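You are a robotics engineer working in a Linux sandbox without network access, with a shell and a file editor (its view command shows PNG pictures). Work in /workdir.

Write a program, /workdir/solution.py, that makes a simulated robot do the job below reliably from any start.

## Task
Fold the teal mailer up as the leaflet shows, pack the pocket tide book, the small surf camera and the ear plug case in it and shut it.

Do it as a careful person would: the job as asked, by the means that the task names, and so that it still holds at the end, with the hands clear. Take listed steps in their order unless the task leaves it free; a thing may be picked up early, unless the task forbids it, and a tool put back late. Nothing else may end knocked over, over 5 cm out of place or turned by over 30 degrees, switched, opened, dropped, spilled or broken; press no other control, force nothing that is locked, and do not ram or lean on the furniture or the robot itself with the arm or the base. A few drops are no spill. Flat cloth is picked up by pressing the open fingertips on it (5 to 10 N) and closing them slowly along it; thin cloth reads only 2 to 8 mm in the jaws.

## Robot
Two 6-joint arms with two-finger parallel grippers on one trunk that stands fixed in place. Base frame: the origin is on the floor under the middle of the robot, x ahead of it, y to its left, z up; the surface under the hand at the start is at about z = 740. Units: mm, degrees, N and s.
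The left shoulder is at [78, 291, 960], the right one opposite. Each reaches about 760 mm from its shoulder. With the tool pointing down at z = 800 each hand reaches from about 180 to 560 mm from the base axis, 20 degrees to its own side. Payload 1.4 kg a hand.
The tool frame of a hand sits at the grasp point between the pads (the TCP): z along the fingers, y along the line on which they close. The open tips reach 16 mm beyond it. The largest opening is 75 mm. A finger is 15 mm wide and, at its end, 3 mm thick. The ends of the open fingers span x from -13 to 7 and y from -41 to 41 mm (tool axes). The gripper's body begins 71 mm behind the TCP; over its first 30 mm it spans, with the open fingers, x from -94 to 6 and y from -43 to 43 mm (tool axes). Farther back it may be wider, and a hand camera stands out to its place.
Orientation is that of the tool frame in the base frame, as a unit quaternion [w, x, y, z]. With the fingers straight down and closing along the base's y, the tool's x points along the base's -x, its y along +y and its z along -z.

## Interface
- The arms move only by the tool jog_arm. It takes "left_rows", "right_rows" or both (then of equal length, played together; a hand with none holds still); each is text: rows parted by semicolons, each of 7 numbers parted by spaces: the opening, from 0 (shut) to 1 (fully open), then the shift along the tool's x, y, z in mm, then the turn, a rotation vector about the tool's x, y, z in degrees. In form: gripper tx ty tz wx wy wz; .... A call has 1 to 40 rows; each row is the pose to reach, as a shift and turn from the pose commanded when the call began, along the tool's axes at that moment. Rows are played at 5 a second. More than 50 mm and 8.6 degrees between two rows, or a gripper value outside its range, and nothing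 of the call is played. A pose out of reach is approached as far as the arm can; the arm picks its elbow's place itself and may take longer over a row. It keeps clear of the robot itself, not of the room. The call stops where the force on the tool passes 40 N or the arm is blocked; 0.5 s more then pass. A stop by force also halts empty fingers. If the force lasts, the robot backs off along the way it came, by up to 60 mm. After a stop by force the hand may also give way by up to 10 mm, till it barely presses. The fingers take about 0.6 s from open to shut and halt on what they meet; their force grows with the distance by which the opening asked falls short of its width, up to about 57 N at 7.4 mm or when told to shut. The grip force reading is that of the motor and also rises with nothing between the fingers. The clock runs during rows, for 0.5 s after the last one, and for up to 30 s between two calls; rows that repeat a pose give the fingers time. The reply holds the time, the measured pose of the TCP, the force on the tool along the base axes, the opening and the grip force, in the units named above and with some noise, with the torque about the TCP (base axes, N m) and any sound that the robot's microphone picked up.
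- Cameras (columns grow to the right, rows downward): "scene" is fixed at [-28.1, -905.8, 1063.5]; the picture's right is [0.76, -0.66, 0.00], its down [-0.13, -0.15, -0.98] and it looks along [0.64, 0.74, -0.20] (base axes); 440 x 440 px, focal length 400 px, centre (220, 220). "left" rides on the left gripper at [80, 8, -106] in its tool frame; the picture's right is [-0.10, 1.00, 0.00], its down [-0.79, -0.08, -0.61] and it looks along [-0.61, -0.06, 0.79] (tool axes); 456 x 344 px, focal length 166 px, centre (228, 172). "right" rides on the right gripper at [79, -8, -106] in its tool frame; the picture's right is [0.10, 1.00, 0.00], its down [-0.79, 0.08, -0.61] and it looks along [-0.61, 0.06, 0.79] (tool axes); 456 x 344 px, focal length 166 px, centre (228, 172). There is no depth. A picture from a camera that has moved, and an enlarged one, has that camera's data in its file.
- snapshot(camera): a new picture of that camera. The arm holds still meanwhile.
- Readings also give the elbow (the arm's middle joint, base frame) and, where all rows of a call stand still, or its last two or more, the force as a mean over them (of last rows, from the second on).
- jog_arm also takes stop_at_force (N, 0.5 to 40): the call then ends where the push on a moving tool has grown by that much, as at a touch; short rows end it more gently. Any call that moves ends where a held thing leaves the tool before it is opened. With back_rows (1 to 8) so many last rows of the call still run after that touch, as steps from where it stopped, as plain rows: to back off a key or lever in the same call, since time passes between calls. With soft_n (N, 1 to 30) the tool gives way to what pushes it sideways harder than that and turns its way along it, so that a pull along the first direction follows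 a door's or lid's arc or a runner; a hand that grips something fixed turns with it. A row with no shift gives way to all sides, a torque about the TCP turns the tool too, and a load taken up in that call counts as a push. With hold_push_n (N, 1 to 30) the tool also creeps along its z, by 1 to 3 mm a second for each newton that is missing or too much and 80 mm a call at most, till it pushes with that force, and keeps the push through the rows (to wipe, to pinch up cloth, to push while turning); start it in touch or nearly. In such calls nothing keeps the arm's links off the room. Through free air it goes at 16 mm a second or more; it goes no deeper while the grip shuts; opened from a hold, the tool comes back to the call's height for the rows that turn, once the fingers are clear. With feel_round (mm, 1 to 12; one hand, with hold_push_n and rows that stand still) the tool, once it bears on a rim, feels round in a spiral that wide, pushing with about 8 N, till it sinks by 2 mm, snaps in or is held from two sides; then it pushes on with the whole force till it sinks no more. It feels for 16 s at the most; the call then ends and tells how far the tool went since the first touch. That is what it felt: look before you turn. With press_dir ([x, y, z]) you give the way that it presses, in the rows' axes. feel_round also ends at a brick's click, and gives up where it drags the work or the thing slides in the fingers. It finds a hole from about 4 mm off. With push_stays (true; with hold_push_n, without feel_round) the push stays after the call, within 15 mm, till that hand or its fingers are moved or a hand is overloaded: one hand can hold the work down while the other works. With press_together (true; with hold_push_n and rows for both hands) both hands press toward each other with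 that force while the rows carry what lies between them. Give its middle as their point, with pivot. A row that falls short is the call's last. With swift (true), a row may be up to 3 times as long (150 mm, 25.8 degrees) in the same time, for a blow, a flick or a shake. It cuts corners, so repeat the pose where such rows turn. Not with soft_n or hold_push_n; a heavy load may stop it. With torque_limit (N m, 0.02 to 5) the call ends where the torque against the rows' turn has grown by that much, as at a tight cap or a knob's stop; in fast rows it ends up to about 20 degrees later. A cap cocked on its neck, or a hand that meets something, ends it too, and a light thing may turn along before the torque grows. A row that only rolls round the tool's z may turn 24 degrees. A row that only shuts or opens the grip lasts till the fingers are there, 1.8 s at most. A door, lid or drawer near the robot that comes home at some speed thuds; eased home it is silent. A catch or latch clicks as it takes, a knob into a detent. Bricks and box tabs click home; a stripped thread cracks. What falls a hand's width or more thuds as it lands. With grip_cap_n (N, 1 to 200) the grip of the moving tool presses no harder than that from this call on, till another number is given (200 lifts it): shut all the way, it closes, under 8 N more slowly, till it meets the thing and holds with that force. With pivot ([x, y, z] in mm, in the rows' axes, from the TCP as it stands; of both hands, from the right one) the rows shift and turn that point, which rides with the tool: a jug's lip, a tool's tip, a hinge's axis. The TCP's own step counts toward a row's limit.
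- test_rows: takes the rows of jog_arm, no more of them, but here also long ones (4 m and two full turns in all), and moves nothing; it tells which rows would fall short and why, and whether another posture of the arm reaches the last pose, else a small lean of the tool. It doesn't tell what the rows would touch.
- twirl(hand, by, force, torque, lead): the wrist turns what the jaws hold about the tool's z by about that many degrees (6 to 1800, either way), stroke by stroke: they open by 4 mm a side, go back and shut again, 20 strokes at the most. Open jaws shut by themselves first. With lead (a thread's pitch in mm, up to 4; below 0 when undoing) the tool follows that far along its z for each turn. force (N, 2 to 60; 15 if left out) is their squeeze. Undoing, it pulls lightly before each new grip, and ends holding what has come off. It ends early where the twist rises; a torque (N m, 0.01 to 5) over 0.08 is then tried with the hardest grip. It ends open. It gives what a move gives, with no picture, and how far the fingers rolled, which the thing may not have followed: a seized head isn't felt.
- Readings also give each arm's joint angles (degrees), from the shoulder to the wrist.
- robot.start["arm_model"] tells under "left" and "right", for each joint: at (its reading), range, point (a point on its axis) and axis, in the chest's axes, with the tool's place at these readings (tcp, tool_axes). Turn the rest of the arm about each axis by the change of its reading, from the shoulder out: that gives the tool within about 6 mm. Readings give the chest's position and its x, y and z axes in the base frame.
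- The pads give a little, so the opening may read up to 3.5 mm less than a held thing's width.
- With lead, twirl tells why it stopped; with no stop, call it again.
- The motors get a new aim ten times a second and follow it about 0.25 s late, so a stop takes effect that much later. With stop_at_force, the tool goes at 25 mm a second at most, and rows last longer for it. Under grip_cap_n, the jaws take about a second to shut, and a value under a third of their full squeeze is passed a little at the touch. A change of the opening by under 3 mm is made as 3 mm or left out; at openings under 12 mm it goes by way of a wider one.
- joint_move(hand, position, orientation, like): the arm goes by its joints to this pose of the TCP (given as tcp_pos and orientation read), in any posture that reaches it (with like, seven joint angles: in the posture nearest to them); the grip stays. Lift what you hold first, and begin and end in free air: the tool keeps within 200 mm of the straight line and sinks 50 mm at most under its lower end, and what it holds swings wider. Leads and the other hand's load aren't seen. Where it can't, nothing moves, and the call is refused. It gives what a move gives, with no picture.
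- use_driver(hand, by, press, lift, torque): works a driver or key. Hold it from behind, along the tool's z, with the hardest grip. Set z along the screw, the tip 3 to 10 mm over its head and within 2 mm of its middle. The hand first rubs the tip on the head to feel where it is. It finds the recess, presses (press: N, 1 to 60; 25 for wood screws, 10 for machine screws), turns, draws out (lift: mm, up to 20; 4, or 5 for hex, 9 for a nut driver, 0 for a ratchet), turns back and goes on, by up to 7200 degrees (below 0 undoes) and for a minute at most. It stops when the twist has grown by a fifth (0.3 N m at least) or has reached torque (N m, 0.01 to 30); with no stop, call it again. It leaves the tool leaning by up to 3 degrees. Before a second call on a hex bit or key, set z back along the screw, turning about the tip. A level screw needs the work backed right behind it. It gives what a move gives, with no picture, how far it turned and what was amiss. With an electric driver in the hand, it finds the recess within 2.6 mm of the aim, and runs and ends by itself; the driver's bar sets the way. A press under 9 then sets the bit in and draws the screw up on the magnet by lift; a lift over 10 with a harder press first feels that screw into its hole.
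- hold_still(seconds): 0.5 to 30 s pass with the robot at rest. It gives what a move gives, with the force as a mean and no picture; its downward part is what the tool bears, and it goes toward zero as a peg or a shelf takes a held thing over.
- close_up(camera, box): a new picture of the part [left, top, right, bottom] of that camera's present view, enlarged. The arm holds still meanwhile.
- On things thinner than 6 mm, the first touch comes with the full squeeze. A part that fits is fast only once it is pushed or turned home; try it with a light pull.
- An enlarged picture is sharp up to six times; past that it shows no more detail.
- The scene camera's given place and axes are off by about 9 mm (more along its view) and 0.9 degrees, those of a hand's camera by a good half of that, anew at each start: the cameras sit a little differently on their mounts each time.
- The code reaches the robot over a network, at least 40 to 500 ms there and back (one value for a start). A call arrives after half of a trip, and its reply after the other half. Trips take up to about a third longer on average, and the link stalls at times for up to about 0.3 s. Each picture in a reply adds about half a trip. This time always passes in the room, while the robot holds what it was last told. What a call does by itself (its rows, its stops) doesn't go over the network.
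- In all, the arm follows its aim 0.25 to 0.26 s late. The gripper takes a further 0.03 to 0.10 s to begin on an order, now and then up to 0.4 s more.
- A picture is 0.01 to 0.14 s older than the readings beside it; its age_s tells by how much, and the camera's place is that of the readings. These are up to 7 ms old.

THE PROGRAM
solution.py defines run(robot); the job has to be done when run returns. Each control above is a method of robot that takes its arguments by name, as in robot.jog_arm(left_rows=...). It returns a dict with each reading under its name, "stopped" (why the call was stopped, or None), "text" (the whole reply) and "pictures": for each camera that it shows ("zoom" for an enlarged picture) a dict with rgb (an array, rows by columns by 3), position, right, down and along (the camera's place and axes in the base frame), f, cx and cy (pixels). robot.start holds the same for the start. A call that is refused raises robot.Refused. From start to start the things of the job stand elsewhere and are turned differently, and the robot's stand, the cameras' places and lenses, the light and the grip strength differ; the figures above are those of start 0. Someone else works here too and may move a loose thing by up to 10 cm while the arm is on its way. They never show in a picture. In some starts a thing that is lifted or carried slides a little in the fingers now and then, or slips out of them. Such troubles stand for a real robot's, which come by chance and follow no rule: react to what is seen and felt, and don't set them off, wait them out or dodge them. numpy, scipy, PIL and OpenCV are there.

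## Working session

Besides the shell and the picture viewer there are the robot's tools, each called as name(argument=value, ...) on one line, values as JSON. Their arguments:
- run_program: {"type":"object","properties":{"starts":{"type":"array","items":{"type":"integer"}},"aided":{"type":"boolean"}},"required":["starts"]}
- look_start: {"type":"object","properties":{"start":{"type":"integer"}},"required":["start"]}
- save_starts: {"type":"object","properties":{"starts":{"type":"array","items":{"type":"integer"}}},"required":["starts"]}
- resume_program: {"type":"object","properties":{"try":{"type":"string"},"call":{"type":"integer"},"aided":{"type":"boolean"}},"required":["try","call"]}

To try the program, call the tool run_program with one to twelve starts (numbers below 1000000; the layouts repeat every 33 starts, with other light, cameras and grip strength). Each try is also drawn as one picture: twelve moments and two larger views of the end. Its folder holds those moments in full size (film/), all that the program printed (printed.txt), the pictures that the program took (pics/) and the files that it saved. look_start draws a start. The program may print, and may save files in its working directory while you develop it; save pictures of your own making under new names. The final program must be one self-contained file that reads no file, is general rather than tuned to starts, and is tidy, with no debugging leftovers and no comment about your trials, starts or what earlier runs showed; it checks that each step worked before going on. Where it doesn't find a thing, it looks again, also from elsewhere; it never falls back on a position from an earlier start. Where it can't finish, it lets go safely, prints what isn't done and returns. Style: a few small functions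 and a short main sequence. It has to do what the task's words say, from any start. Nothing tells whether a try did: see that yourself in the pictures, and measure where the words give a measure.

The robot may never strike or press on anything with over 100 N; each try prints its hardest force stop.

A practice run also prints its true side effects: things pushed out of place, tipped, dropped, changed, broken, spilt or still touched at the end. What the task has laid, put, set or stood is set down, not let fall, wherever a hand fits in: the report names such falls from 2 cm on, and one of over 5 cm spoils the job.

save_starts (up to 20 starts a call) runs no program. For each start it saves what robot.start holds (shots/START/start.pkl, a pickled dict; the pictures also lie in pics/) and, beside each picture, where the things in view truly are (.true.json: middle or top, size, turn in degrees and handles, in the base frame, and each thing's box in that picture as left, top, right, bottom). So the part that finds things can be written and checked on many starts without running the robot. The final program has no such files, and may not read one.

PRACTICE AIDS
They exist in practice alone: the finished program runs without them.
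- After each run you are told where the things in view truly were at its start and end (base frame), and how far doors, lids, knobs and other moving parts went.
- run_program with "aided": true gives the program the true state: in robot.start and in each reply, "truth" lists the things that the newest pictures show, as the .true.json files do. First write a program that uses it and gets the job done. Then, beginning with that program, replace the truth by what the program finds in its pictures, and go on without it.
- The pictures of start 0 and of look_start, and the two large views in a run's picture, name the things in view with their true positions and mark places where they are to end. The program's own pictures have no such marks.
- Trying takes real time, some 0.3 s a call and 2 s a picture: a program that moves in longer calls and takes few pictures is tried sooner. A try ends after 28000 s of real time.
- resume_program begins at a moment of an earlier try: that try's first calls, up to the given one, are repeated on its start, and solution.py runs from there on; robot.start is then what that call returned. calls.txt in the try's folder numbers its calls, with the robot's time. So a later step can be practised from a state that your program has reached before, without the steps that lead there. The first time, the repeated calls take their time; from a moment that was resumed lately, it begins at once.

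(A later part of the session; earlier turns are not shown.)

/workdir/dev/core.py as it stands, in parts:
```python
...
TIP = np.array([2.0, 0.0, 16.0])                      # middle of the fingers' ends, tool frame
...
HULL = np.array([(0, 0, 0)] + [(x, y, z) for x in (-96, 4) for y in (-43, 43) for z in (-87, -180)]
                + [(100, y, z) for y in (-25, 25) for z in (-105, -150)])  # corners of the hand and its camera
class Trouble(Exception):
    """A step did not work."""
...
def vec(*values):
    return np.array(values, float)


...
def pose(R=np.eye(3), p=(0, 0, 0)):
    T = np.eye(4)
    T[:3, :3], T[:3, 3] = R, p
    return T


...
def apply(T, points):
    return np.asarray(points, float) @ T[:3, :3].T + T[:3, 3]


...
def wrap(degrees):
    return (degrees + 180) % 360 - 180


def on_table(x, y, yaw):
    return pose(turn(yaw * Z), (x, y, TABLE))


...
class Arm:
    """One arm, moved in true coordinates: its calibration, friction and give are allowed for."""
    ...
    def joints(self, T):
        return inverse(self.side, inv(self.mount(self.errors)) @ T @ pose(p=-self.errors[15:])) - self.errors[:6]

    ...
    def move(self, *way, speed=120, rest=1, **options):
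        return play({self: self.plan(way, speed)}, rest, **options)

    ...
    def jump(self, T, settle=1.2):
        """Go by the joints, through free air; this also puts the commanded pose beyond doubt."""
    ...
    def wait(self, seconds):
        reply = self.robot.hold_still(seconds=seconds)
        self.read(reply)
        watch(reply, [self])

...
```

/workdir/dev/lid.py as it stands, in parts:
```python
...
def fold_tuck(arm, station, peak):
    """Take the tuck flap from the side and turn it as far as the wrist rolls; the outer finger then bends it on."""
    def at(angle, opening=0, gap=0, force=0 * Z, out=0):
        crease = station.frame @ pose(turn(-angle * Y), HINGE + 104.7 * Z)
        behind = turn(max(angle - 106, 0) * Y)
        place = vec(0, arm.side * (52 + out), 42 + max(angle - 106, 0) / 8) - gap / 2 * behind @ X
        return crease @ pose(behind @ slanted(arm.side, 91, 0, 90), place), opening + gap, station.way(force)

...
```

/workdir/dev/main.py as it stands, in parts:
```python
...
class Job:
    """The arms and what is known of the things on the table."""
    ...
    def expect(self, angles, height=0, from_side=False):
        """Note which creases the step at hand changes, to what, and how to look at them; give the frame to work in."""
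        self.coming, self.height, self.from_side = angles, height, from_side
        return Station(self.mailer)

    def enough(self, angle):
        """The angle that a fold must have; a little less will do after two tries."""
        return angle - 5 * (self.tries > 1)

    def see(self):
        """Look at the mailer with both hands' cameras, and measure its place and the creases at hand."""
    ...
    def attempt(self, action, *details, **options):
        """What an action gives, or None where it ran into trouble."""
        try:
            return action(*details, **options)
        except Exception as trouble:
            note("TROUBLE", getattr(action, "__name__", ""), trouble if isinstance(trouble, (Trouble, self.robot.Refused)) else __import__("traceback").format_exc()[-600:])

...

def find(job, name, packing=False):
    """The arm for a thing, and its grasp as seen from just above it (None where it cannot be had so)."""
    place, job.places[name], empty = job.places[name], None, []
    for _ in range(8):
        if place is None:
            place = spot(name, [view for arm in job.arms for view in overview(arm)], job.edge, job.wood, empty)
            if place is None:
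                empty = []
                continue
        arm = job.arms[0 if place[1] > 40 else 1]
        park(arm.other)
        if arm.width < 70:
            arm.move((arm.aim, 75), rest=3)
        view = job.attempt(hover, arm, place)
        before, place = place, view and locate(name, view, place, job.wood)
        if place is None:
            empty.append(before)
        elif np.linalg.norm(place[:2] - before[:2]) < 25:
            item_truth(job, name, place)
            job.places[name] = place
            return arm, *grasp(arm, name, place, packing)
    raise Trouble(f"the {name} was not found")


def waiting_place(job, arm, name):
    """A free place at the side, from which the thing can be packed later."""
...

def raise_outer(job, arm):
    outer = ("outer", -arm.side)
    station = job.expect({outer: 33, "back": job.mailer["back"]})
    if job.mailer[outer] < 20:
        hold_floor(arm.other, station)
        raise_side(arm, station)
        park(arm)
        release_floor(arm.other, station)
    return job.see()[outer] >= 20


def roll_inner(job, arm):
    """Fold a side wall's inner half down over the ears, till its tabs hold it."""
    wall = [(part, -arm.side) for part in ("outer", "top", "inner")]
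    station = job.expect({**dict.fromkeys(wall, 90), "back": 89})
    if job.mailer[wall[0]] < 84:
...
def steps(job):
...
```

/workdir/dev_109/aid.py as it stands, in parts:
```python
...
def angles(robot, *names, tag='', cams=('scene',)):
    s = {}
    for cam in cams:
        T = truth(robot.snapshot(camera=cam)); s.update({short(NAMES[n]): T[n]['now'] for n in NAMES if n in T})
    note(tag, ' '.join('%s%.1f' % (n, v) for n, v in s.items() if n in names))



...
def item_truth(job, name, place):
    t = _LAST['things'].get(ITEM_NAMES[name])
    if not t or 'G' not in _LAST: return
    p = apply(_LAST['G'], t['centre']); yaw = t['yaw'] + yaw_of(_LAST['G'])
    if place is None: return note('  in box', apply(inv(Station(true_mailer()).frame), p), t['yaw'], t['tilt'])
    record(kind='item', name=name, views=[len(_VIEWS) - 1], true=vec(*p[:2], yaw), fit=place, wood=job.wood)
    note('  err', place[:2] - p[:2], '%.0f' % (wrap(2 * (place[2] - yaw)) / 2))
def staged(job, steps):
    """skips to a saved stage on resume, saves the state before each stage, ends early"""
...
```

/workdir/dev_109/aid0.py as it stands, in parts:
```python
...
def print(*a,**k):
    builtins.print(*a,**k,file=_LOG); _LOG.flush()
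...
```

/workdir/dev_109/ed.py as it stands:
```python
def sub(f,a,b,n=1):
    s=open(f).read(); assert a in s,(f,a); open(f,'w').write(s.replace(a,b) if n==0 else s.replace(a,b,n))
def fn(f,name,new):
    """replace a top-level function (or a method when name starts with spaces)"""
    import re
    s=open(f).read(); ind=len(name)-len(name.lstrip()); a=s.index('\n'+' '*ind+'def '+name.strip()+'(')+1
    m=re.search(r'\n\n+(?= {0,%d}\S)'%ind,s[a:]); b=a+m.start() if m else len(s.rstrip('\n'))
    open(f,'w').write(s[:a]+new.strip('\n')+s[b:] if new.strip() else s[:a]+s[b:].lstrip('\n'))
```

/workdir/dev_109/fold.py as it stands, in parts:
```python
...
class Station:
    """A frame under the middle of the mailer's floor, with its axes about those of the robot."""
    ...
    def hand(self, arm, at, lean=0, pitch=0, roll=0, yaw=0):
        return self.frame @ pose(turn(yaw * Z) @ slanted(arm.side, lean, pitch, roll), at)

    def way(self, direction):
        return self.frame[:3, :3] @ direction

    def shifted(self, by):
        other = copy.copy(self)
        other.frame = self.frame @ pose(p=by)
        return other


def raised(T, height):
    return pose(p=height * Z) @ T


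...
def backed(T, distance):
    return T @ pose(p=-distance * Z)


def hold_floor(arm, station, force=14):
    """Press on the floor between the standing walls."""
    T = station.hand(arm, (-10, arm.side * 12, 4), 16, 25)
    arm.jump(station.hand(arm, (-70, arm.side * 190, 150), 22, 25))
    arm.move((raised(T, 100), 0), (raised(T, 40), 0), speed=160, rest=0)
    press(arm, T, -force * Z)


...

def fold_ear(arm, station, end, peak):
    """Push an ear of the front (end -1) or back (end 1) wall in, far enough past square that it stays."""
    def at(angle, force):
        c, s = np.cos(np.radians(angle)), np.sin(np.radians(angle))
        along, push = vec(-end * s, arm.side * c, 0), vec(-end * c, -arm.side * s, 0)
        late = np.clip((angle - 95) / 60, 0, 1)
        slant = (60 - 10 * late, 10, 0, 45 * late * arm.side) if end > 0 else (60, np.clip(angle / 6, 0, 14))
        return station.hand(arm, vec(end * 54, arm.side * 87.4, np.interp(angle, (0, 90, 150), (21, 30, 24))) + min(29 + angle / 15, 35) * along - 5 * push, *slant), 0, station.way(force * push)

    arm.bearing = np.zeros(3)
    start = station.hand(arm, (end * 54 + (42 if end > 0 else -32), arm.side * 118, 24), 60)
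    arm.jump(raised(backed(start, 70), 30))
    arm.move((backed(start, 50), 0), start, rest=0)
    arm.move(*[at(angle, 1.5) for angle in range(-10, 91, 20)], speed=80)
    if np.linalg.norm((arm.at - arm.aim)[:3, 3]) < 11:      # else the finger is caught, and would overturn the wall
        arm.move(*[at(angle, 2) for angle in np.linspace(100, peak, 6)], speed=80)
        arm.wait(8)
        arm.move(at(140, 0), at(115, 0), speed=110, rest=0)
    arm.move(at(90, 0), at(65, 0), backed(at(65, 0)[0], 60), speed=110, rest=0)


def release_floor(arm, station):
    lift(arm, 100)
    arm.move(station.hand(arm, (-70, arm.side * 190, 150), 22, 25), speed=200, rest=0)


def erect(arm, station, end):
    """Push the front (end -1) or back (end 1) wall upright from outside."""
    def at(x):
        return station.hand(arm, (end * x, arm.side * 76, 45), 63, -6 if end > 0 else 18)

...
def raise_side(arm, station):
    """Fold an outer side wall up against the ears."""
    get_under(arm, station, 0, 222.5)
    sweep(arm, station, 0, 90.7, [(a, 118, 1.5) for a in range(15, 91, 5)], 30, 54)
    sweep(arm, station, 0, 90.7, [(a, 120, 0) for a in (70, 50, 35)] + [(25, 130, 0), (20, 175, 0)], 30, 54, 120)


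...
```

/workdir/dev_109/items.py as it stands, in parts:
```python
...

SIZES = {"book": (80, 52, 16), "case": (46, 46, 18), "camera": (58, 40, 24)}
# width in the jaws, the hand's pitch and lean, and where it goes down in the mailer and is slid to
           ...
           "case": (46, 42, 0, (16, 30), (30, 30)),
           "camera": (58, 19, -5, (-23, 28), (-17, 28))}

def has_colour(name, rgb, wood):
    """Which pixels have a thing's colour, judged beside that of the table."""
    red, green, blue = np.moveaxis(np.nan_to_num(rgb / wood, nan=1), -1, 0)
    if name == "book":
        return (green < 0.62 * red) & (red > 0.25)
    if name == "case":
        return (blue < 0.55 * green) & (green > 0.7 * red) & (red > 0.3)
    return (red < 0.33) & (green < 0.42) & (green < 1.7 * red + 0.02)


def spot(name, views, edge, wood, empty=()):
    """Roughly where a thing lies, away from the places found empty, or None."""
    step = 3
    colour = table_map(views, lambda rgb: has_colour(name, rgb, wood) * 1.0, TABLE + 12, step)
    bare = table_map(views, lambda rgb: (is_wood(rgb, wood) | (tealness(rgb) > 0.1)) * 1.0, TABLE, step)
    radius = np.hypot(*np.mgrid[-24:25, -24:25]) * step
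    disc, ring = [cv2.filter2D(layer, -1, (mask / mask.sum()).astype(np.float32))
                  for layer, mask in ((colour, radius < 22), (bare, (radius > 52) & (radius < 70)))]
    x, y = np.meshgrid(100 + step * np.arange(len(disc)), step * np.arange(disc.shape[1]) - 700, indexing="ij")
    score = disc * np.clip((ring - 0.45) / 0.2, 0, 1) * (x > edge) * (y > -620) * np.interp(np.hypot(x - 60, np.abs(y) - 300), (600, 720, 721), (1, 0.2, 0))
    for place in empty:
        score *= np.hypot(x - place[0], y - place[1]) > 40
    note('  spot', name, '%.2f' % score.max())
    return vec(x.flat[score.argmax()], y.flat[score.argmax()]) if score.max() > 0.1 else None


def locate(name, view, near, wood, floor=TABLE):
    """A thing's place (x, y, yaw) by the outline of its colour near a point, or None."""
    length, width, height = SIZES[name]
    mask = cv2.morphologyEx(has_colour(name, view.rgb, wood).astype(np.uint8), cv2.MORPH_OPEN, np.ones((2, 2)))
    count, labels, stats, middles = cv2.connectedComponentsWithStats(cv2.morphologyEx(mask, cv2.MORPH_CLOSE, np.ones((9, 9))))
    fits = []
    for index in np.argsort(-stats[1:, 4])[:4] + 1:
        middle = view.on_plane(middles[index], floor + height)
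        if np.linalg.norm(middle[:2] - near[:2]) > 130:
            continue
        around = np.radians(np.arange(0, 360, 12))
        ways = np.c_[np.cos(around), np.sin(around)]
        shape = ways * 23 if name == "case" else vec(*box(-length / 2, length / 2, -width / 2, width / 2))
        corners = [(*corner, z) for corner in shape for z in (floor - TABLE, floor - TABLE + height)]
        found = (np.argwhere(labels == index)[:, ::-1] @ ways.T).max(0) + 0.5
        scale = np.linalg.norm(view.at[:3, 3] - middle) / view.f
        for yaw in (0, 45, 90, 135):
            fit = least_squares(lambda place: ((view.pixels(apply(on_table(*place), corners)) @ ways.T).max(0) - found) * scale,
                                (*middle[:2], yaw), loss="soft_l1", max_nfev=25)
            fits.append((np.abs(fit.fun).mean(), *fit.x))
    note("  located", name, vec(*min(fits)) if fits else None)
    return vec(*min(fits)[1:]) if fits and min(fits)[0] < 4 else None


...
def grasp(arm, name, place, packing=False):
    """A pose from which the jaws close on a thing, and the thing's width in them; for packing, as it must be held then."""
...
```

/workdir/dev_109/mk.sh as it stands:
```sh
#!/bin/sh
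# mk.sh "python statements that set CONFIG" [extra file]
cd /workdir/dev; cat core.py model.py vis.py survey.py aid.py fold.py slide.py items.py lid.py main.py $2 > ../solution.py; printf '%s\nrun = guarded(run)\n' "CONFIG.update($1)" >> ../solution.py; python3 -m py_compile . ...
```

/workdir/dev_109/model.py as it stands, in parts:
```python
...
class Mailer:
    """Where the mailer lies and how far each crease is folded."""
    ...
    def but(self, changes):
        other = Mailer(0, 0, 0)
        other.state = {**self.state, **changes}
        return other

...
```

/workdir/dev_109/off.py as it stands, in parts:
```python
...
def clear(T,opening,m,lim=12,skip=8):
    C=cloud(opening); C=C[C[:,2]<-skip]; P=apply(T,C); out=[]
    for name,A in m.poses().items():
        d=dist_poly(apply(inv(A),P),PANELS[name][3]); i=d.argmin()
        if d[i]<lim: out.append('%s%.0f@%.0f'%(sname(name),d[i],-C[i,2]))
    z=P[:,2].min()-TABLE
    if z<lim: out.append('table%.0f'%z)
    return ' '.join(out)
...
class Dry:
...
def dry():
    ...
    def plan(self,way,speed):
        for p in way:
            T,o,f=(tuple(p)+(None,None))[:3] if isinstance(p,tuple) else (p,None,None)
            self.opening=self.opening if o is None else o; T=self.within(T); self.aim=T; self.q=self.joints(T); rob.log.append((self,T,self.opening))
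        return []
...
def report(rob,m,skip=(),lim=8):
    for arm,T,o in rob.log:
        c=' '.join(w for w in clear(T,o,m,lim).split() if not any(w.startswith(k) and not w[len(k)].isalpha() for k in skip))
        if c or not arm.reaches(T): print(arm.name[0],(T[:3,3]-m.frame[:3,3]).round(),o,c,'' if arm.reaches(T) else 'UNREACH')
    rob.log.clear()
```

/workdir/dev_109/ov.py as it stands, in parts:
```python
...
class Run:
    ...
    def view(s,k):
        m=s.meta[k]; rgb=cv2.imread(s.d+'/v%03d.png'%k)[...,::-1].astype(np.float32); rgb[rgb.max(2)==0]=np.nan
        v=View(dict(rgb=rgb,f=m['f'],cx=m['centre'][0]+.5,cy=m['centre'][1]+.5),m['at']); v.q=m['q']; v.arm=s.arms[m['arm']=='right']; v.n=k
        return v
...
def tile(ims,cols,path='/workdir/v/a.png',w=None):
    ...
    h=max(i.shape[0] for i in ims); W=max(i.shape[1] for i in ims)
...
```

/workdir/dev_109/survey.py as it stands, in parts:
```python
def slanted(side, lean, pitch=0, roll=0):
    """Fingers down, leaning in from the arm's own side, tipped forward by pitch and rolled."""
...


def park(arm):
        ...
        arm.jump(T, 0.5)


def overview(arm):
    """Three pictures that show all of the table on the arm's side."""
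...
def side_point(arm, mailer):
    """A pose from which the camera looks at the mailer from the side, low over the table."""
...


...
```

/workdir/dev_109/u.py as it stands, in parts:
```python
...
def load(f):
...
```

```bash
cd /workdir/dev; cat > t29.py <<'E'
from off import *
L=[(666,-300,-110),(662,-266,-115),(586,-389,-123),(645,-439,-102),(717,-240,-107),(696,-321,-96),(626,-488,-94),(747,-201,-97)]
def board(l):
    F=on_table(l[0],l[1],l[2]+90); u,v=np.meshgrid(np.linspace(0,1,40),np.linspace(-210,210,60))
    return apply(F,np.c_[-96.5+193*u.ravel(),v.ravel(),265*u.ravel()])
B=[board(l) for l in L]
rob,(l,r)=dry(); Arm.jump=lambda self,T,s=0: Arm.plan(self,[T],0); Arm.wait=lambda *a:None; Arm.follow=lambda self,*w,**k: Arm.plan(self,w,0)
def rep(name):
    out=[]
    for arm,T,o in rob.log:
        if arm is r:
            w=apply(T,-TIP-(44,0,166.3)); d=[np.linalg.norm(b-w,axis=1).min()-105 for b in B]; h=[np.linalg.norm(b[:,None]-apply(T,HULL),axis=2).min() for b in B]
            out.append((min(d),int(np.argmin(d)),min(h),T[:3,3].round()))
    o=min(out,key=lambda x:x[0]); print(name,'wrist %.0f (L%d) hull %.0f'%(o[0],o[1],min(x[2] for x in out)),o[3]); rob.log.clear()
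def t(name,f,*a):
    try: f(*a)
    except Exception as e: print(name,'ERR',e)
    rep(name)
A=Station(Mailer(410,90,0)); S=Station(Mailer(437,93,-90)); S2=Station(Mailer(450,90,-90))
t('overview',overview,r)
t('break',break_front,l,r,A); t('back',fold_back,l,r,A,0); t('front',fold_front,r,l,A,13)
t('ear-',fold_ear,r,S,-1,151); t('ear+',fold_ear,r,S,1,159); t('erect+',erect,r,S,1); t('erect+8',erect,r,S.shifted(16*X),1); t('erect-',erect,r,S,-1)
t('side',raise_side,r,S); t('roll',roll_wall,r,S2); t('tuck',fold_tuck,r,S2,138); t('wing',fold_wing,r,S2,156)
t('view',lambda:(r.jump(side_point(r,Mailer(450,90,-90))),r.jump(raised(side_point(r,Mailer(450,90,-90)),80))))
t('shut',shut_lid,r,S2,0,75)
for lean,pitch,roll,shift in ((50, 0, 85, (20, 20, 130)), (65, 15, 0, (-50, 90, 100)),(15, 0, 100, (0, 40, 140))):
    t('cal',r.jump,pose(slanted(-1,lean,pitch,roll),vec(470,-40,740)+vec(*shift)*(1,-1,1)))
for x,y in ((452,97),(452,78),(470,80),(440,120)):
    rob.log.clear(); fold_tuck(r,Station(Mailer(x,y,-92)),138); print(x,y,*[r.joints(T).round() for _,T,_ in rob.log[:3]+rob.log[12:13]])
E
python3 t29.py
```

```text
overview wrist 202 (L2) hull 207 [ 290. -310.  920.]
break wrist 71 (L1) hull 110 [410.  18. 744.]
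back wrist 88 (L1) hull 127 [410.  65. 744.]
front wrist 37 (L6) hull 72 [440. -63. 752.]
ear- wrist 82 (L6) hull 123 [383. -24. 762.]
ear+ wrist -30 (L6) hull 11 [533. -68. 789.]
erect+ wrist -30 (L6) hull 14 [561. -63. 826.]
erect+8 wrist -36 (L6) hull 7 [577. -63. 826.]
erect- wrist 145 (L6) hull 178 [381.  17. 785.]
side wrist 32 (L2) hull 67 [ 437. -153.  813.]
roll wrist 40 (L2) hull 66 [ 442. -162.  794.]
tuck wrist 86 (L1) hull 88 [477.  38. 864.]
wing wrist 19 (L6) hull 58 [531. -74. 879.]
view wrist 159 (L2) hull 152 [ 445. -100.  870.]
shut wrist 75 (L6) hull 115 [425. -46. 858.]
cal wrist 129 (L6) hull 122 [490. -60. 870.]
cal wrist 76 (L2) hull 110 [ 420. -130.  840.]
cal wrist 218 (L5) hull 173 [470. -80. 880.]
452 97 [  4.  32. 106. -24.   7. -25.] [  7.  39. 110. -66.   9.   7.] [ 20.  43. 101. -57.  22.   2.] [  25.   52.  121.  -82.   26. -107.]
452 78 [  3.  33.  94.  20.   8. -57.] [  5.  33. 106. -24.   7. -24.] [ 18.  42. 103. -58.  20.   3.] [  21.   51.  122.  -80.   21. -108.]
470 80 [  3.  36.  89.  21.   8. -56.] [  5.  36. 101. -22.   7. -24.] [ 17.  45.  97. -55.  19.   3.] [  21.   53.  118.  -80.   22. -107.]
440 120 [  7.  37. 114. -67.   9.   6.] [ 10.  37. 112. -65.  12.   5.] [ 23.  43. 102. -57.  25.   2.] [  28.   52.  121.  -82.   29. -106.]
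```

```bash
cd /workdir/dev; grep -E "spot|located" ../runs/111_start67/log.txt | head -20 | tr '\n' ';'; echo; grep -h "located" ../runs/109*/log.txt ../runs/111*/log.txt | sed -E 's/\[ */ /' | awk '{printf "%s:%s ", substr($2,1,3),$3}'; cat > t30.py <<'E'
from ov import *
r=Run('111_start67'); R=[x for x in r.records if x['kind']=='item' and x['name']=='camera']
ims=[]
for x in R:
    v=r.view(x['views'][0]); print(x['views'],x['wood']); im=np.nan_to_num(v.rgb).astype(np.uint8); ims+=[im,np.repeat(has_colour('camera',v.rgb,x['wood'])[...,None],3,2).astype(np.uint8)*255]
tile(ims,4,w=330)
E
python3 t30.py
```

```text
  spot book 0.69;  spot case 0.91;  spot camera 0.61;edge 212 wood [178.8 133.3  85.5] spots [-21.4  -8.6] [-2.5  0.6] [-13.1  -4.9];  located book [  0.6 547.  472.7  -1.7];  located book [  0.4 548.7 473.2  -1.2];  located case [  0.8 285.6 410.7  44.1];  located camera [   3.3  336.1 -137.3  136.8];  located book [  0.7 340.5 559.5   0.4];  located case [  0.6 446.7 562.1  88.2];  located camera [   3.9  346.3 -338.2   91.6];  spot camera 0.28;  located camera [  5.4 475.2 100.1  50.5];  spot camera 0.27;  located camera [  7.7 359.5 -22.5 100.2];  spot camera 0.21;  located camera [   3.6  281.7 -363.8   88.5];  located camera [   5.1  283.8 -362.9   86.2];  spot camera 0.20;  located camera [  4.8 333.5 -31.8  93.1];
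cam:2.6 cam:2.3 boo:1.3 cas:0.7 boo:0.7 cas:0.9 cam:3.1 boo:0.5 cas:0.7 boo:0.3 cas:0.4 cam:3.1 boo:1.7 cas:0.9 boo:1.4 cas:1.2 cas:0.8 cam:2.5 cam:2.5 cam:2.5 boo:0.7 cas:1.1 cam:3.2 boo:0.6 cas:0.4 cam:3.2 cas:0.9 cam:3.1 boo:1.2 cas:0.7 cam:3.3 boo:0.3 boo:0.5 cas:0.4 cas:0.5 cas:0.3 cam:3.2 boo:0.2 cas:0.6 cam:3.3 boo:0.4 cas:0.7 boo:0.6 boo:1.3 boo:1.5 cas:0.6 cam:2.8 cas:0.8 boo:1. cam:2.6 boo:0.9 boo:0.9 boo:0.5 cas:1.2 cam:2.9 cas:0.9 boo:0.5 boo:0.5 boo:0.4 boo:0.3 cam:2.2 boo:0.4 cas:0.7 cam:2. boo:1.3 cas:0.9 cas:0.9 cam:3.4 boo:1.7 boo:1.6 cam:2.7 cas:0.8 boo:1.3 cas:1. cam:2.8 boo:0.9 cas:0.9 boo:0.6 cas:0.9 cam:2.9 boo:0.4 cas:1.1 boo:0.3 cas:0.6 cam:2.8 cam:2.7 cam:3. boo:0.6 boo:0.4 cas:0.8 cam:3.3 boo:0.7 cas:0.6 cam:3.9 cam:5.4 cam:7.7 cam:3.6 cam:5.1 cam:4.8 cam:13.6 cam:11. cam:37.9 cam:3.2 cam:7.3 cam:30.8 boo:0.3 boo:0.3 cas:0.4 cam:2.5 boo:0.4 cas:0.6 cam:2.5 cas:0.6 boo:1. cam:3.1 boo:0.3 cas:0.9 cam:2.9 [27] [178.8 133.3  85.5]
[70] [178.8 133.3  85.5]
[94] [178.8 133.3  85.5]
```

View /workdir/v/a.png

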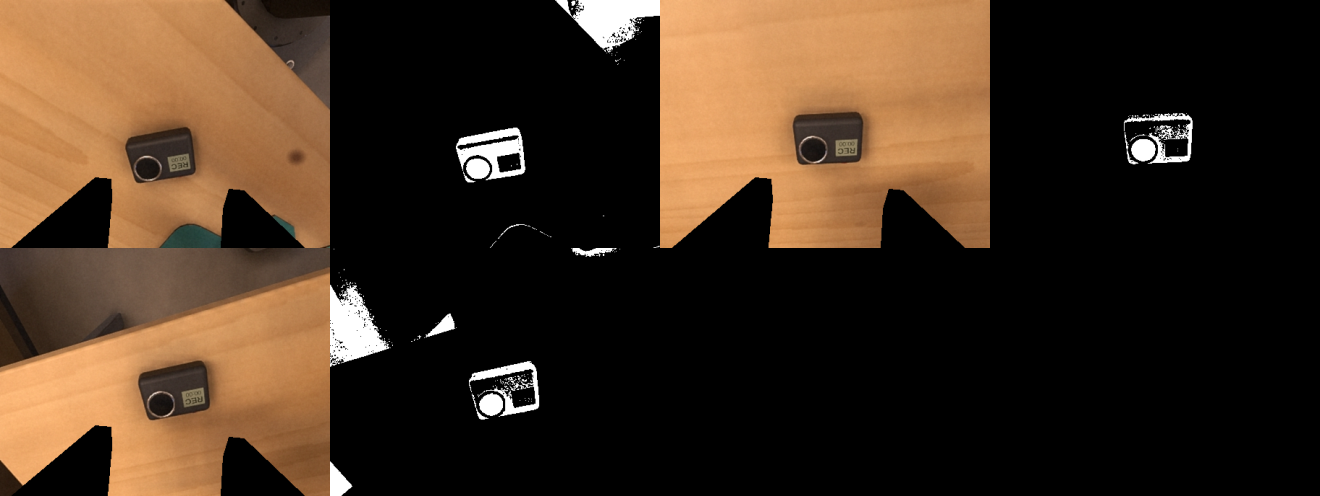

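```bash
cd /workdir/dev; cat > t30.py <<'E'
from ov import *
import off
D=[]
for d in sorted(glob.glob('/workdir/runs/10[5-9]*')+glob.glob('/workdir/runs/11*')):
    try: r=Run(d.split('/')[-1])
    except Exception: continue
    D+=[(r.view(x['views'][0]),x) for x in r.records if x['kind']=='item' and x['name']=='camera']
print(len(D),[t for t in pickle.load(open(d+'/things.pkl','rb')) if 'camera' in t['name']])
res=[]
off.note=lambda *a: res.append(a[2][0] if a[2] is not None else 99)
hc=off.has_colour
for lim in (0.33,0.42,0.5):
    def h(name,rgb,wood):
        red, green, blue = np.moveaxis(np.nan_to_num(rgb / wood, nan=1), -1, 0)
        return (red < lim) & (green < lim*1.27) & (green < 1.7 * red + 0.02)
    off.has_colour=h
    for size in ((58,40,24),(58,40,20),(56,38,20),(55,37,22),(54,36,20)):
        off.SIZES['camera']=size; res.clear(); E=[]
        for v,x in D[::2]:
            p=off.locate('camera',v,x['fit'],x['wood'])
            if p is not None: E.append(np.r_[p[:2]-x['fit'][:2],wrap(2*(p[2]-x['true'][2]))/2])
        E=np.array(E); print(lim,size,'res %.1f max %.1f'%(np.median(res),max(res)),len(E),E.mean(0),np.abs(E).max(0))
E
python3 t30.py
```

```text
41 [{'name': 'small surf camera', 'centre': [415.0, 130.0, 755.0], 'size': [58.0, 40.0, 24.0], 'yaw': -93.0, 'tilt': 0, 'foot_top_z': [743.0, 767.0]}]
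0.33 (58, 40, 24) res 2.7 max 3.6 21 [0.  0.  0.1] [0. 0. 2.]
0.33 (58, 40, 20) res 2.0 max 2.9 21 [0.1 0.  0. ] [0.3 0.1 1.5]
0.33 (56, 38, 20) res 1.0 max 1.8 21 [-1.  -0.3  0.1] [1.4 1.2 1.6]
0.33 (55, 37, 22) res 0.9 max 1.6 21 [-1.7 -0.5  0.2] [2.3 1.9 1.6]
0.33 (54, 36, 20) res 0.5 max 1.2 21 [-1.6 -0.5  0.3] [2.3 1.9 2.1]
0.42 (58, 40, 24) res 2.6 max 3.3 21 [-0.4 -0.1 -0.1] [1.8 0.4 1.7]
0.42 (58, 40, 20) res 1.8 max 2.6 21 [-0.3 -0.1  0. ] [1.7 0.4 1.4]
0.42 (56, 38, 20) res 0.9 max 1.4 21 [-1.3 -0.4  0.1] [2.8 1.4 1.2]
0.42 (55, 37, 22) res 0.8 max 1.3 21 [-1.9 -0.6  0.2] [3.5 2.1 1.2]
0.42 (54, 36, 20) res 0.6 max 1.3 21 [-1.8 -0.5  0.3] [3.3 1.9 1.7]
0.5 (58, 40, 24) res 2.5 max 3.1 21 [-0.5 -0.1 -0.1] [2.1 0.9 1.5]
0.5 (58, 40, 20) res 1.8 max 2.4 21 [-0.4 -0.1 -0. ] [1.9 0.9 1.3]
0.5 (56, 38, 20) res 0.8 max 1.3 21 [-1.4 -0.4  0.2] [2.9 1.5 1.2]
0.5 (55, 37, 22) res 0.7 max 1.2 21 [-2.  -0.6  0.2] [3.5 2.2 1.2]
0.5 (54, 36, 20) res 0.6 max 1.3 21 [-1.9 -0.5  0.4] [3.4 1.9 1.8]
```

```bash
cd /workdir/dev; for s in 111_start29 111_start69 109_start25 111_start32 111_start66; do echo $s; awk '/^.stage 9/{f=1} /^.stage 10/{exit} f' ../runs/$s/log.txt | grep -E "^.t[0-9]+ l|see" | sed -E 's/ +/ /g; s/\.[0-9]*//g; s/\[ /[/g; s/ \]/]/g; s/ H\[[^]]*\]//g; s/ w0//; s/\|head.*//' | awk '/see/{print; next} {split(substr($2,3),a," "); if (a[1]>470 && $4+0<800 && !e) c=3; if (c>0 && $4+0<775){print} c--}' | cut -c1-100 | head -9; done; python3 - <<'E'
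import pickle
for s in ('111_start29','111_start69','109_start25','111_start32','111_start66'):
    V,R=pickle.load(open('/workdir/runs/%s/data.pkl'%s,'rb')); R=[x for x in R if x['kind']=='mailer']
    for x in R:
        if ('back ear',-1) in x['creases']: print(s,{k:round(x['before'][k]) for k in ('x','y','back',('back ear',-1))}); break
E
```

```text
111_start29
t771 l[526 208 764] e[-0 -0 0] F[-3 -1 2]
t774 l[434 179 764] e[-16 -3 -5] F[-2 2 -2] ba76 Lfe97 Lbe27
 see (432 88 -90) err(1 2 -0) Lfe95/94 Lbe21/22 fr84/83 ba91/90
t874 l[530 208 763] e[0 -0 -0] F[4 2 -0]
t877 l[438 178 766] e[-13 -3 -3] F[-2 -0 -1] ba84 Lfe103 Lbe32
 see (433 88 -91) err(1 2 0) Lfe95/95 Lbe21/23 fr84/83 ba91/90
t978 l[531 208 769] e[0 0 5] F[-2 -1 2]
t980 l[449 181 767] e[-4 -1 -2] F[2 2 -3] Lbe94
t984 l[480 144 770] e[6 -0 6] F[-3 0 -0] ba76 Lbe164
111_start69
t653 l[533 208 764] e[2 -0 0] F[5 2 -1]
t656 l[428 181 753] e[-24 -1 -16] F[-4 2 -5] M(424 99 -88 t0) ba73 Rbe-21 Lbe79
 see (436 90 -91) err(1 0 -0) Lfe90/91 Lbe39/40 fr85/84 ba89/89
t743 l[534 207 764] e[-0 0 0] F[-8 -2 2]
t746 l[455 180 769] e[-1 -2 -0] F[3 2 -1] Lbe92
t750 l[481 145 770] e[5 -0 6] F[2 0 -3] ba69 Lbe160
t758 l[481 144 770] e[5 -0 6] F[1 0 -1]
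t760 l[458 168 766] e[-0 0 -1] F[-2 -1 1] Lbe112
 see (438 90 -92) err(1 -0 0) Lfe89/89 Lbe95/95 fr85/84 ba89/89
109_start25
t784 l[530 212 763] e[2 0 -0] F[3 1 0]
t786 l[437 188 755] e[-12 1 -14] F[-0 4 -4] ba75 Lbe82
 see (433 93 -90) err(1 1 0) Lfe91/90 Lbe40/41 fr84/82 ba90/90
t873 l[530 214 763] e[1 0 -0] F[4 2 -0]
t876 l[445 183 768] e[-6 -3 -1] F[1 2 -2] Lbe95
t880 l[475 149 768] e[3 -0 4] F[1 1 -1] ba74 Lfe93 Lbe163
t888 l[475 149 769] e[3 -1 5] F[-1 1 -2]
t890 l[452 173 765] e[-0 1 -2] F[-4 -0 3] Lfe91 Lbe112
 see (435 93 -91) err(0 1 1) Lfe91/90 Lbe97/97 fr84/86 ba91/90
111_start32
t483 l[528 210 766] e[1 -0 2] F[-7 -1 2]
t485 l[447 183 767] e[-2 -1 -2] F[2 2 -3] ba89 Lbe94
t488 l[471 147 768] e[3 -1 4] F[1 0 -2] ba75 Lbe158
t497 l[471 146 768] e[3 -2 4] F[1 1 -2]
t499 l[451 170 766] e[0 1 -1] F[-2 -1 1] Lbe114
 see (431 92 -89) err(2 -0 -0) Lfe93/92 Lbe94/94 fr85/84 ba90/89
111_start66
t537 l[530 206 763] e[0 -1 -0] F[-1 0 0]
t540 l[449 180 768] e[-3 -1 -1] F[2 2 -2] ba87 Lbe97
t543 l[475 144 769] e[4 -0 5] F[0 1 -2] ba72 Lbe163
t551 l[475 144 770] e[4 -1 6] F[1 1 -2]
t553 l[454 167 766] e[0 1 -0] F[-2 -1 1] Lbe118
 see (437 90 -92) err(1 -2 1) Lfe93/93 Lbe97/97 fr85/84 ba87/87
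111_start29 {'x': 431, 'y': 90, 'back': 82, ('back ear', -1): -15}
111_start69 {'x': 435, 'y': 91, 'back': 84, ('back ear', -1): -15}
109_start25 {'x': 432, 'y': 94, 'back': 85, ('back ear', -1): -15}
111_start32 {'x': 432, 'y': 92, 'back': 82, ('back ear', -1): -15}
111_start66 {'x': 434, 'y': 89, 'back': 83, ('back ear', -1): -15}
```

```bash
cd /workdir/dev; cat e33.py; ./rs.sh 111 29; python3 - <<'E'
from ed import *
sub('items.py','"camera": (58, 40, 24)}','"camera": (55, 37, 21)}')
sub('items.py','(-23, 28), (-17, 28))','(-24, 28), (-18.5, 28))')
sub('items.py','(red < 0.33) & (green < 0.42)','(red < 0.43) & (green < 0.54)')
sub('items.py','min(fits)[0] < 4','min(fits)[0] < 3.2')
sub('items.py','''def spot(name, views, edge, wood, empty=()):
    """Roughly where a thing lies, away from the places found empty, or None."""''','''def spot(name, views, edge, wood, barred=()):
    """Roughly where a thing lies, outside of the barred circles (x, y, radius), or None."""''')
sub('items.py','''    for place in empty:
        score *= np.hypot(x - place[0], y - place[1]) > 40''','''    for circle in barred:
        score *= np.hypot(x - circle[0], y - circle[1]) > circle[2]''')
fn('main.py','find','''
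def find(job, name, packing=False):
    """The arm for a thing, and its grasp as seen from just above it (None where it cannot be had so)."""
    place, job.places[name], empty = job.places[name], None, []
    mailer = vec(job.mailer["x"], job.mailer["y"], 175 if job.mailer["back"] > 45 else 0)       # the hand would hit it
    for _ in range(8):
        if place is None or np.linalg.norm(place[:2] - mailer[:2]) < mailer[2]:
            place = spot(name, [view for arm in job.arms for view in overview(arm)], job.edge, job.wood, [mailer] + empty)
            if place is None:
                empty = []
                continue
        arm = job.arms[0 if place[1] > 40 else 1]
        park(arm.other)
        if arm.width < 70:
            arm.move((arm.aim, 75), rest=3)
        view = job.attempt(hover, arm, place)
        before, place = place, view and locate(name, view, place, job.wood)
        if place is None:
            empty.append((*before[:2], 40))
        elif np.linalg.norm(place[:2] - before[:2]) < 25:
            item_truth(job, name, place)
            job.places[name] = place
            return arm, *grasp(arm, name, place, packing)
    raise Trouble(f"the {name} was not found")
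''')
sub('lid.py','slanted(arm.side, 91, 0, 90), place)','slanted(arm.side, 91 - out / 7, 0, 90), place)')
E
cat > e35.py <<'E'
def run(robot):
    job = Job(robot); g = staged(job, steps(job)); next(g)
    arm = job.arms[0]; station = Station(job.mailer); end = 1
    def at(angle, force):
        c, s = np.cos(np.radians(angle)), np.sin(np.radians(angle))
        along, push = vec(-end * s, arm.side * c, 0), vec(-end * c, -arm.side * s, 0)
        return station.hand(arm, vec(end * 54, arm.side * 87.4, np.interp(angle, (0, 90, 150), (21, 30, 24))) + min(29 + angle / 15, 35) * along - 5 * push, 60, 10), 0, station.way(force * push)
    hold_floor(arm.other, station)
    start = station.hand(arm, (end * 54 + 42, arm.side * 118, 24), 60)
    arm.jump(raised(backed(start, 70), 30)); arm.move((backed(start, 50), 0), start, rest=0)
    angles(robot, 'Lbe', 'ba', cams=('scene', 'left'))
    for a in range(-10, 91, 20):
        arm.move(at(a, 1.5), speed=80); angles(robot, 'Lbe', 'ba', tag=a, cams=('left',)); robot.close_up(camera='left', box=[150, 102, 306, 220])
E
./mk.sh 'resume=("111_start29",9)' e35.py
```

```text
def shut(job):
    shut_lid(job.arms[0], job.expect({"lid": 90, "tuck": 90}, from_side=True), job.mailer["lid"], job.mailer["tuck"])
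    job.see()
    return True
111_start29 1:102 2:121 3:200 4:217 5:271 6:300 7:333 8:362 9:380 10:529 11:584 12:612 13:642 14:678 15:714 16:749 17:784 18:821 19:852 20:885 21:920
```

resume_program(try="111_start29", call=380, aided=true)

```text
start 29: the program ran to its end; ended at 767 s after 28 calls; force stops 0; side effects: lost mailer is still touched; lost mailer left back ear is still touched; picture: runs/112_start29/film.png
truly, at the start (base frame, mm): teal mailer middle [320.0, 195.0, 741.0], turned 46.0 degrees; pocket tide book middle [513.0, 449.0, 748.0], turned 33.0 degrees; teal mailer inside top [318.0, 198.0, 743.0], turned 46.0 degrees; small surf camera middle [305.0, -157.0, 752.0], turned 69.0 degrees; ear plug case middle [332.0, 451.0, 749.0], turned 63.0 degrees; teal mailer right lid wing middle [270.0, 387.0, 741.0], turned to 0.0 degrees (shut 90.0, open 0.0); teal mailer left front ear middle [304.0, 57.0, 741.0], turned to -0.0 degrees (shut 90.0, open 0.0); teal mailer left wall top middle [211.0, 82.0, 741.0], turned to 0.0 degrees (shut 90.0, open 0.0); teal mailer left inner wall middle [187.0, 57.0, 741.0], turned to 0.0 degrees (shut 90.0, open 0.0); teal mailer right back ear middle [337.0, 334.0, 741.0], turned to 0.0 degrees (shut 90.0, open 0.0); teal mailer left outer wall middle [235.0, 107.0, 741.0], turned to -0.0 degrees (shut 90.0, open 0.0); teal mailer lid middle [198.0, 313.0, 741.0], turned to -0.0 degrees (shut 90.0, open 0.0); teal mailer tuck flap middle [141.0, 368.0, 741.0], turned to -0.0 degrees (shut 90.0, open 0.0); teal mailer back wall middle [259.0, 255.0, 741.0], turned to -0.0 degrees (shut 90.0, open 0.0); teal mailer front wall middle [382.0, 136.0, 741.0], turned to 0.0 degrees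 (shut 90.0, open 0.0); teal mailer right outer wall middle [406.0, 283.0, 741.0], turned to -0.0 degrees (shut 90.0, open 0.0)
truly, at the end (base frame, mm): teal mailer middle [418.0, 114.0, 741.0], turned -86.0 degrees; pocket tide book middle [399.0, 573.0, 748.0], turned 3.0 degrees; teal mailer inside top [422.0, 114.0, 743.0], turned -86.0 degrees; small surf camera middle [353.0, -323.0, 752.0], turned 93.0 degrees; ear plug case middle [307.0, 566.0, 749.0], turned 38.0 degrees; teal mailer left back ear middle [444.0, 200.0, 772.0], turned to 96.4 degrees (shut 90.0, open 0.0); teal mailer left outer wall middle [410.0, 236.0, 742.0], turned to 0.0 degrees (shut 90.0, open 0.0); teal mailer front wall middle [361.0, 110.0, 773.0], turned to 83.9 degrees (shut 90.0, open 0.0); teal mailer left wall top middle [408.0, 271.0, 742.0], turned to -0.0 degrees (shut 90.0, open 0.0); teal mailer back wall middle [473.0, 117.0, 773.0], turned to 88.8 degrees (shut 90.0, open 0.0); teal mailer left front ear middle [353.0, 221.0, 771.0], turned to -1.0 degrees (shut 90.0, open 0.0); teal mailer left lid wing middle [468.0, 220.0, 857.0], turned to 0.0 degrees (shut 90.0, open 0.0); teal mailer left inner wall middle [406.0, 305.0, 742.0], turned to -0.0 degrees (shut 90.0, open 0.0); teal mailer right front ear middle [368.0, -1.0, 771.0], turned to -1.0 degrees (shut 90.0, open 0.0); teal mailer right outer wall middle [426.0, -9.0, 742.0], turned to 0.2 degrees (shut 90.0, open 0.0); teal mailer right back ear middle [490.0, 9.0, 771.0], turned to -25.6 degrees (shut 90.0, open 0.0)
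truly, parts that move: teal mailer right lid wing turns from 90 (shut) to 0 (open) degrees: 0 at the start, -0.9 to 0 on the way, -0.9 at the end; teal mailer left front ear turns from 90 (shut) to 0 (open) degrees: -0 at the start, -9.3 to 0.2 on the way, -1 at the end; teal mailer left wall top turns from 90 (shut) to 0 (open) degrees: 0 at the start, -0.1 to 0.1 on the way, -0 at the end; teal mailer left inner wall turns from 90 (shut) to 0 (open) degrees: 0 at the start, -0.1 to 0 on the way, -0 at the end; teal mailer right back ear turns from 90 (shut) to 0 (open) degrees: 0 at the start, -48.9 to 0.2 on the way, -25.6 at the end; teal mailer left outer wall turns from 90 (shut) to 0 (open) degrees: -0 at the start, -0 to 2.6 on the way, 0 at the end; teal mailer lid turns from 90 (shut) to 0 (open) degrees: -0 at the start, -10.2 to 11.6 on the way, -0.3 at the end; teal mailer tuck flap turns from 90 (shut) to 0 (open) degrees: -0 at the start, -0 to 3.7 on the way, 1.3 at the end
```

```bash
cd /workdir/dev; cut -c1-130 ../runs/112_start29/log.txt | sed -E 's/ +/ /g; s/ H\[[^]]*\]//'; python3 - <<'E'
import glob,cv2,numpy as np
F=sorted(glob.glob('/workdir/runs/112_start29/pics/*zoom*.png')); print(len(F))
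ims=[cv2.resize(cv2.imread(f),(400,300)) for f in F[-6:]]
cv2.imwrite('/workdir/v/a.png',np.vstack([np.hstack(ims[:3]),np.hstack(ims[3:])]))
E
```

```text
.stage 9 729.4
.t733 r[ 364.3 -100.5 895.6] e[ 2.4 -0.7 5.6] F[0. 0. 1.] w0
.t736 r[418.7 79.4 783.1] e[-2.7 1. -0.9] F[1. 0. 2.] w0
.t738 r[418.3 77.5 751.7] e[-3.1 -0.9 -2.3] F[ 1. -1. 2.] w0
.t741 r[415. 74.3 744. ] e[-6.4 -4.1 0. ] F[-1. -1. 18.] w0
 touch right -14.0 1.8
.t745 l[526.8 271.9 834.5] e[0. 2.6 5.5] F[3. 2. 1.] w30
.t747 l[528.3 208.8 765.1] e[1.3 0.2 1.1] F[0. 1. 0.] w0
 ba81.0 Lbe-25.7
.t750 l[498. 211.6 768.1] e[3.1 6.6 7.1] F[-5. -1. 3.] w0 ba90 Lbe55
-10 ba90.5 Lbe34.0
.t753 l[479.3 210.1 761.9] e[-5.4 2.1 -0.1] F[2. 1. 0.] w0 Lbe24
10 ba90.5 Lbe24.5
.t756 l[469.5 206.5 761.7] e[-4.3 -0.8 -2.3] F[ 5. 4. -3.] w0 Lbe44
30 ba90.5 Lbe43.7
.t759 l[461.6 203.3 765.2] e[-1.9 0.8 -0.8] F[ 3. 4. -1.] w0 Lbe56
50 ba90.5 Lbe57.6
.t762 l[451.7 193. 766. ] e[-3.4 -1. -2. ] F[ 2. 3. -2.] w0 Lbe78
70 ba90.5 Lbe78.6
.t765 l[447.1 180.7 768.8] e[-3. -2.1 -1.2] F[ 3. 3. -3.] w0 Lbe96
90 ba88.8 Lbe96.3
6
```

View /workdir/v/a.png

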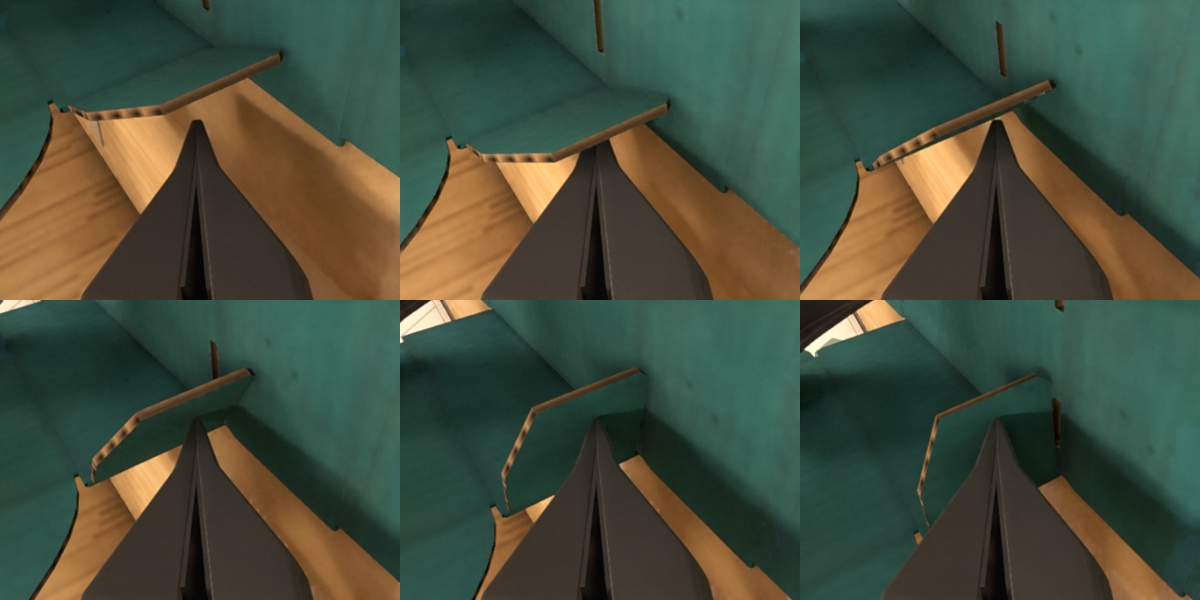

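```bash
cd /workdir/dev; python3 - <<'E'
from ed import *
fn('fold.py','fold_ear','''
def fold_ear(arm, station, end, peak):
    """Push an ear of the front (end -1) or back (end 1) wall in, far enough past square that it stays."""
    def at(angle, force):
        c, s = np.cos(np.radians(angle)), np.sin(np.radians(angle))
        along, push = vec(-end * s, arm.side * c, 0), vec(-end * c, -arm.side * s, 0)
        late = np.clip((angle - 95) / 60, 0, 1)
        slant = (60 - 10 * late, 10, 0, 45 * late * arm.side) if end > 0 else (60, np.clip(angle / 6, 0, 14))
        root = vec(end * 54, arm.side * 87.4, np.interp(angle, (0, 90, 150), (21, 30, 24)))
        radius = np.interp(angle, (0, 80, 120), (29, 32 - 2.5 * end, 35))
        return station.hand(arm, root + radius * along - 5 * push, *slant), 0, station.way(force * push)

    arm.bearing = np.zeros(3)
    start = station.hand(arm, (96 if end > 0 else -86, arm.side * 118, 24), 60, 14 if end > 0 else 0)
    arm.jump(raised(backed(start, 70), 30))
    arm.move((backed(start, 50), 0), start, rest=0)
    arm.move(*[at(angle, 1.5) for angle in range(-10, 91, 20)], speed=55)
    if np.linalg.norm((arm.at - arm.aim)[:3, 3]) < 11:      # else the finger is caught, and would overturn the wall
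        arm.move(*[at(angle, 2) for angle in np.linspace(100, peak, 6)], speed=80)
        arm.wait(8)
        arm.move(at(140, 0), at(115, 0), speed=110, rest=0)
    arm.move(at(90, 0), at(65, 0), backed(at(65, 0)[0], 60), speed=110, rest=0)
''')
sub('fold.py',"63, -6 if end > 0 else 18)","63, (x - 73) / 3 if end > 0 else 18)")
fn('main.py','raise_outer','''
def raise_outer(job, arm):
    """Fold a side wall up; where that has tipped the back wall over, set that upright again."""
    outer = ("outer", -arm.side)
    station = job.expect({outer: 33, "back": 87})
    hold_floor(arm.other, station)
    if job.mailer[outer] < 20:
        raise_side(arm, station)
    else:
        erect(arm, station.shifted(2 * X), 1)
    park(arm)
    release_floor(arm.other, station)
    mailer = job.see()
    return mailer[outer] >= 20 and mailer["back"] >= job.enough(83)
''')
E
python3 t29.py | head -11; python3 - <<'E'
from off import *
rob,(l,r)=dry(); Arm.jump=lambda self,T,s=0: Arm.plan(self,[T],0); Arm.wait=lambda *a:None
for back in (70,82,90):
  for arm in (l,r):
    m=Mailer(437,93,-90).but({'back':back,'front':84,('back ear',1):90,('back ear',-1):90,('outer',1):35,('outer',-1):35}); print('erect',back,arm.name); erect(arm,Station(m),1); report(rob,m,('ba',),5)
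m=Mailer(437,93,-90).but({'back':81,'front':84,('back ear',1):-35,('back ear',-1):-35}); fold_ear(r,Station(m),1,150); del rob.log[3:]; report(rob,m,(),15)
E
./mk.sh 'resume=("111_start29",9),until="folding the right outer"'
```

```text
overview wrist 202 (L2) hull 207 [ 290. -310.  920.]
break wrist 71 (L1) hull 110 [410.  18. 744.]
back wrist 88 (L1) hull 127 [410.  65. 744.]
front wrist 37 (L6) hull 72 [440. -63. 752.]
ear- wrist 82 (L6) hull 123 [383. -25. 762.]
ear+ wrist 7 (L6) hull 31 [521. -67. 788.]
erect+ wrist 11 (L1) hull 32 [493.  17. 785.]
erect+8 wrist -1 (L1) hull 20 [509.  17. 785.]
erect- wrist 145 (L6) hull 178 [381.  17. 785.]
side wrist 32 (L2) hull 67 [ 437. -153.  813.]
roll wrist 40 (L2) hull 66 [ 442. -162.  794.]
erect 70 left
l [115.  76.  45.] 0 Lw-1@80 Li1@137 
l [56. 76. 45.] 0 Lbe-1@11 Lw-1@64 Li1@118 
l [115.  76.  45.] 0 Lw-1@80 Li1@137 
erect 70 right
r [115. -76.  45.] 0 Rw-1@80 Ri1@137 
r [ 56. -76.  45.] 0 Rbe-1@11 Rw-1@64 Ri1@118 
r [115. -76.  45.] 0 Rw-1@80 Ri1@137 
erect 82 left
l [115.  76.  45.] 0 Li1@137 
l [56. 76. 45.] 0 Lbe-1@11 Lw0@60 Li1@118 
l [115.  76.  45.] 0 Li1@137 
erect 82 right
r [115. -76.  45.] 0 Ri1@137 
r [ 56. -76.  45.] 0 Rbe-1@11 Rw0@60 Ri1@118 
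r [115. -76.  45.] 0 Ri1@137 
erect 90 left
l [115.  76.  45.] 0 Li1@137 
l [56. 76. 45.] 0 Lbe-1@11 Lw2@41 Li1@118 
l [115.  76.  45.] 0 Li1@137 
erect 90 right
r [115. -76.  45.] 0 Ri1@137 
r [ 56. -76.  45.] 0 Rbe-1@11 Rw2@41 Ri1@118 
r [115. -76.  45.] 0 Ri1@137 
r [  96. -118.   24.] 0 Rbe-1@15 
```

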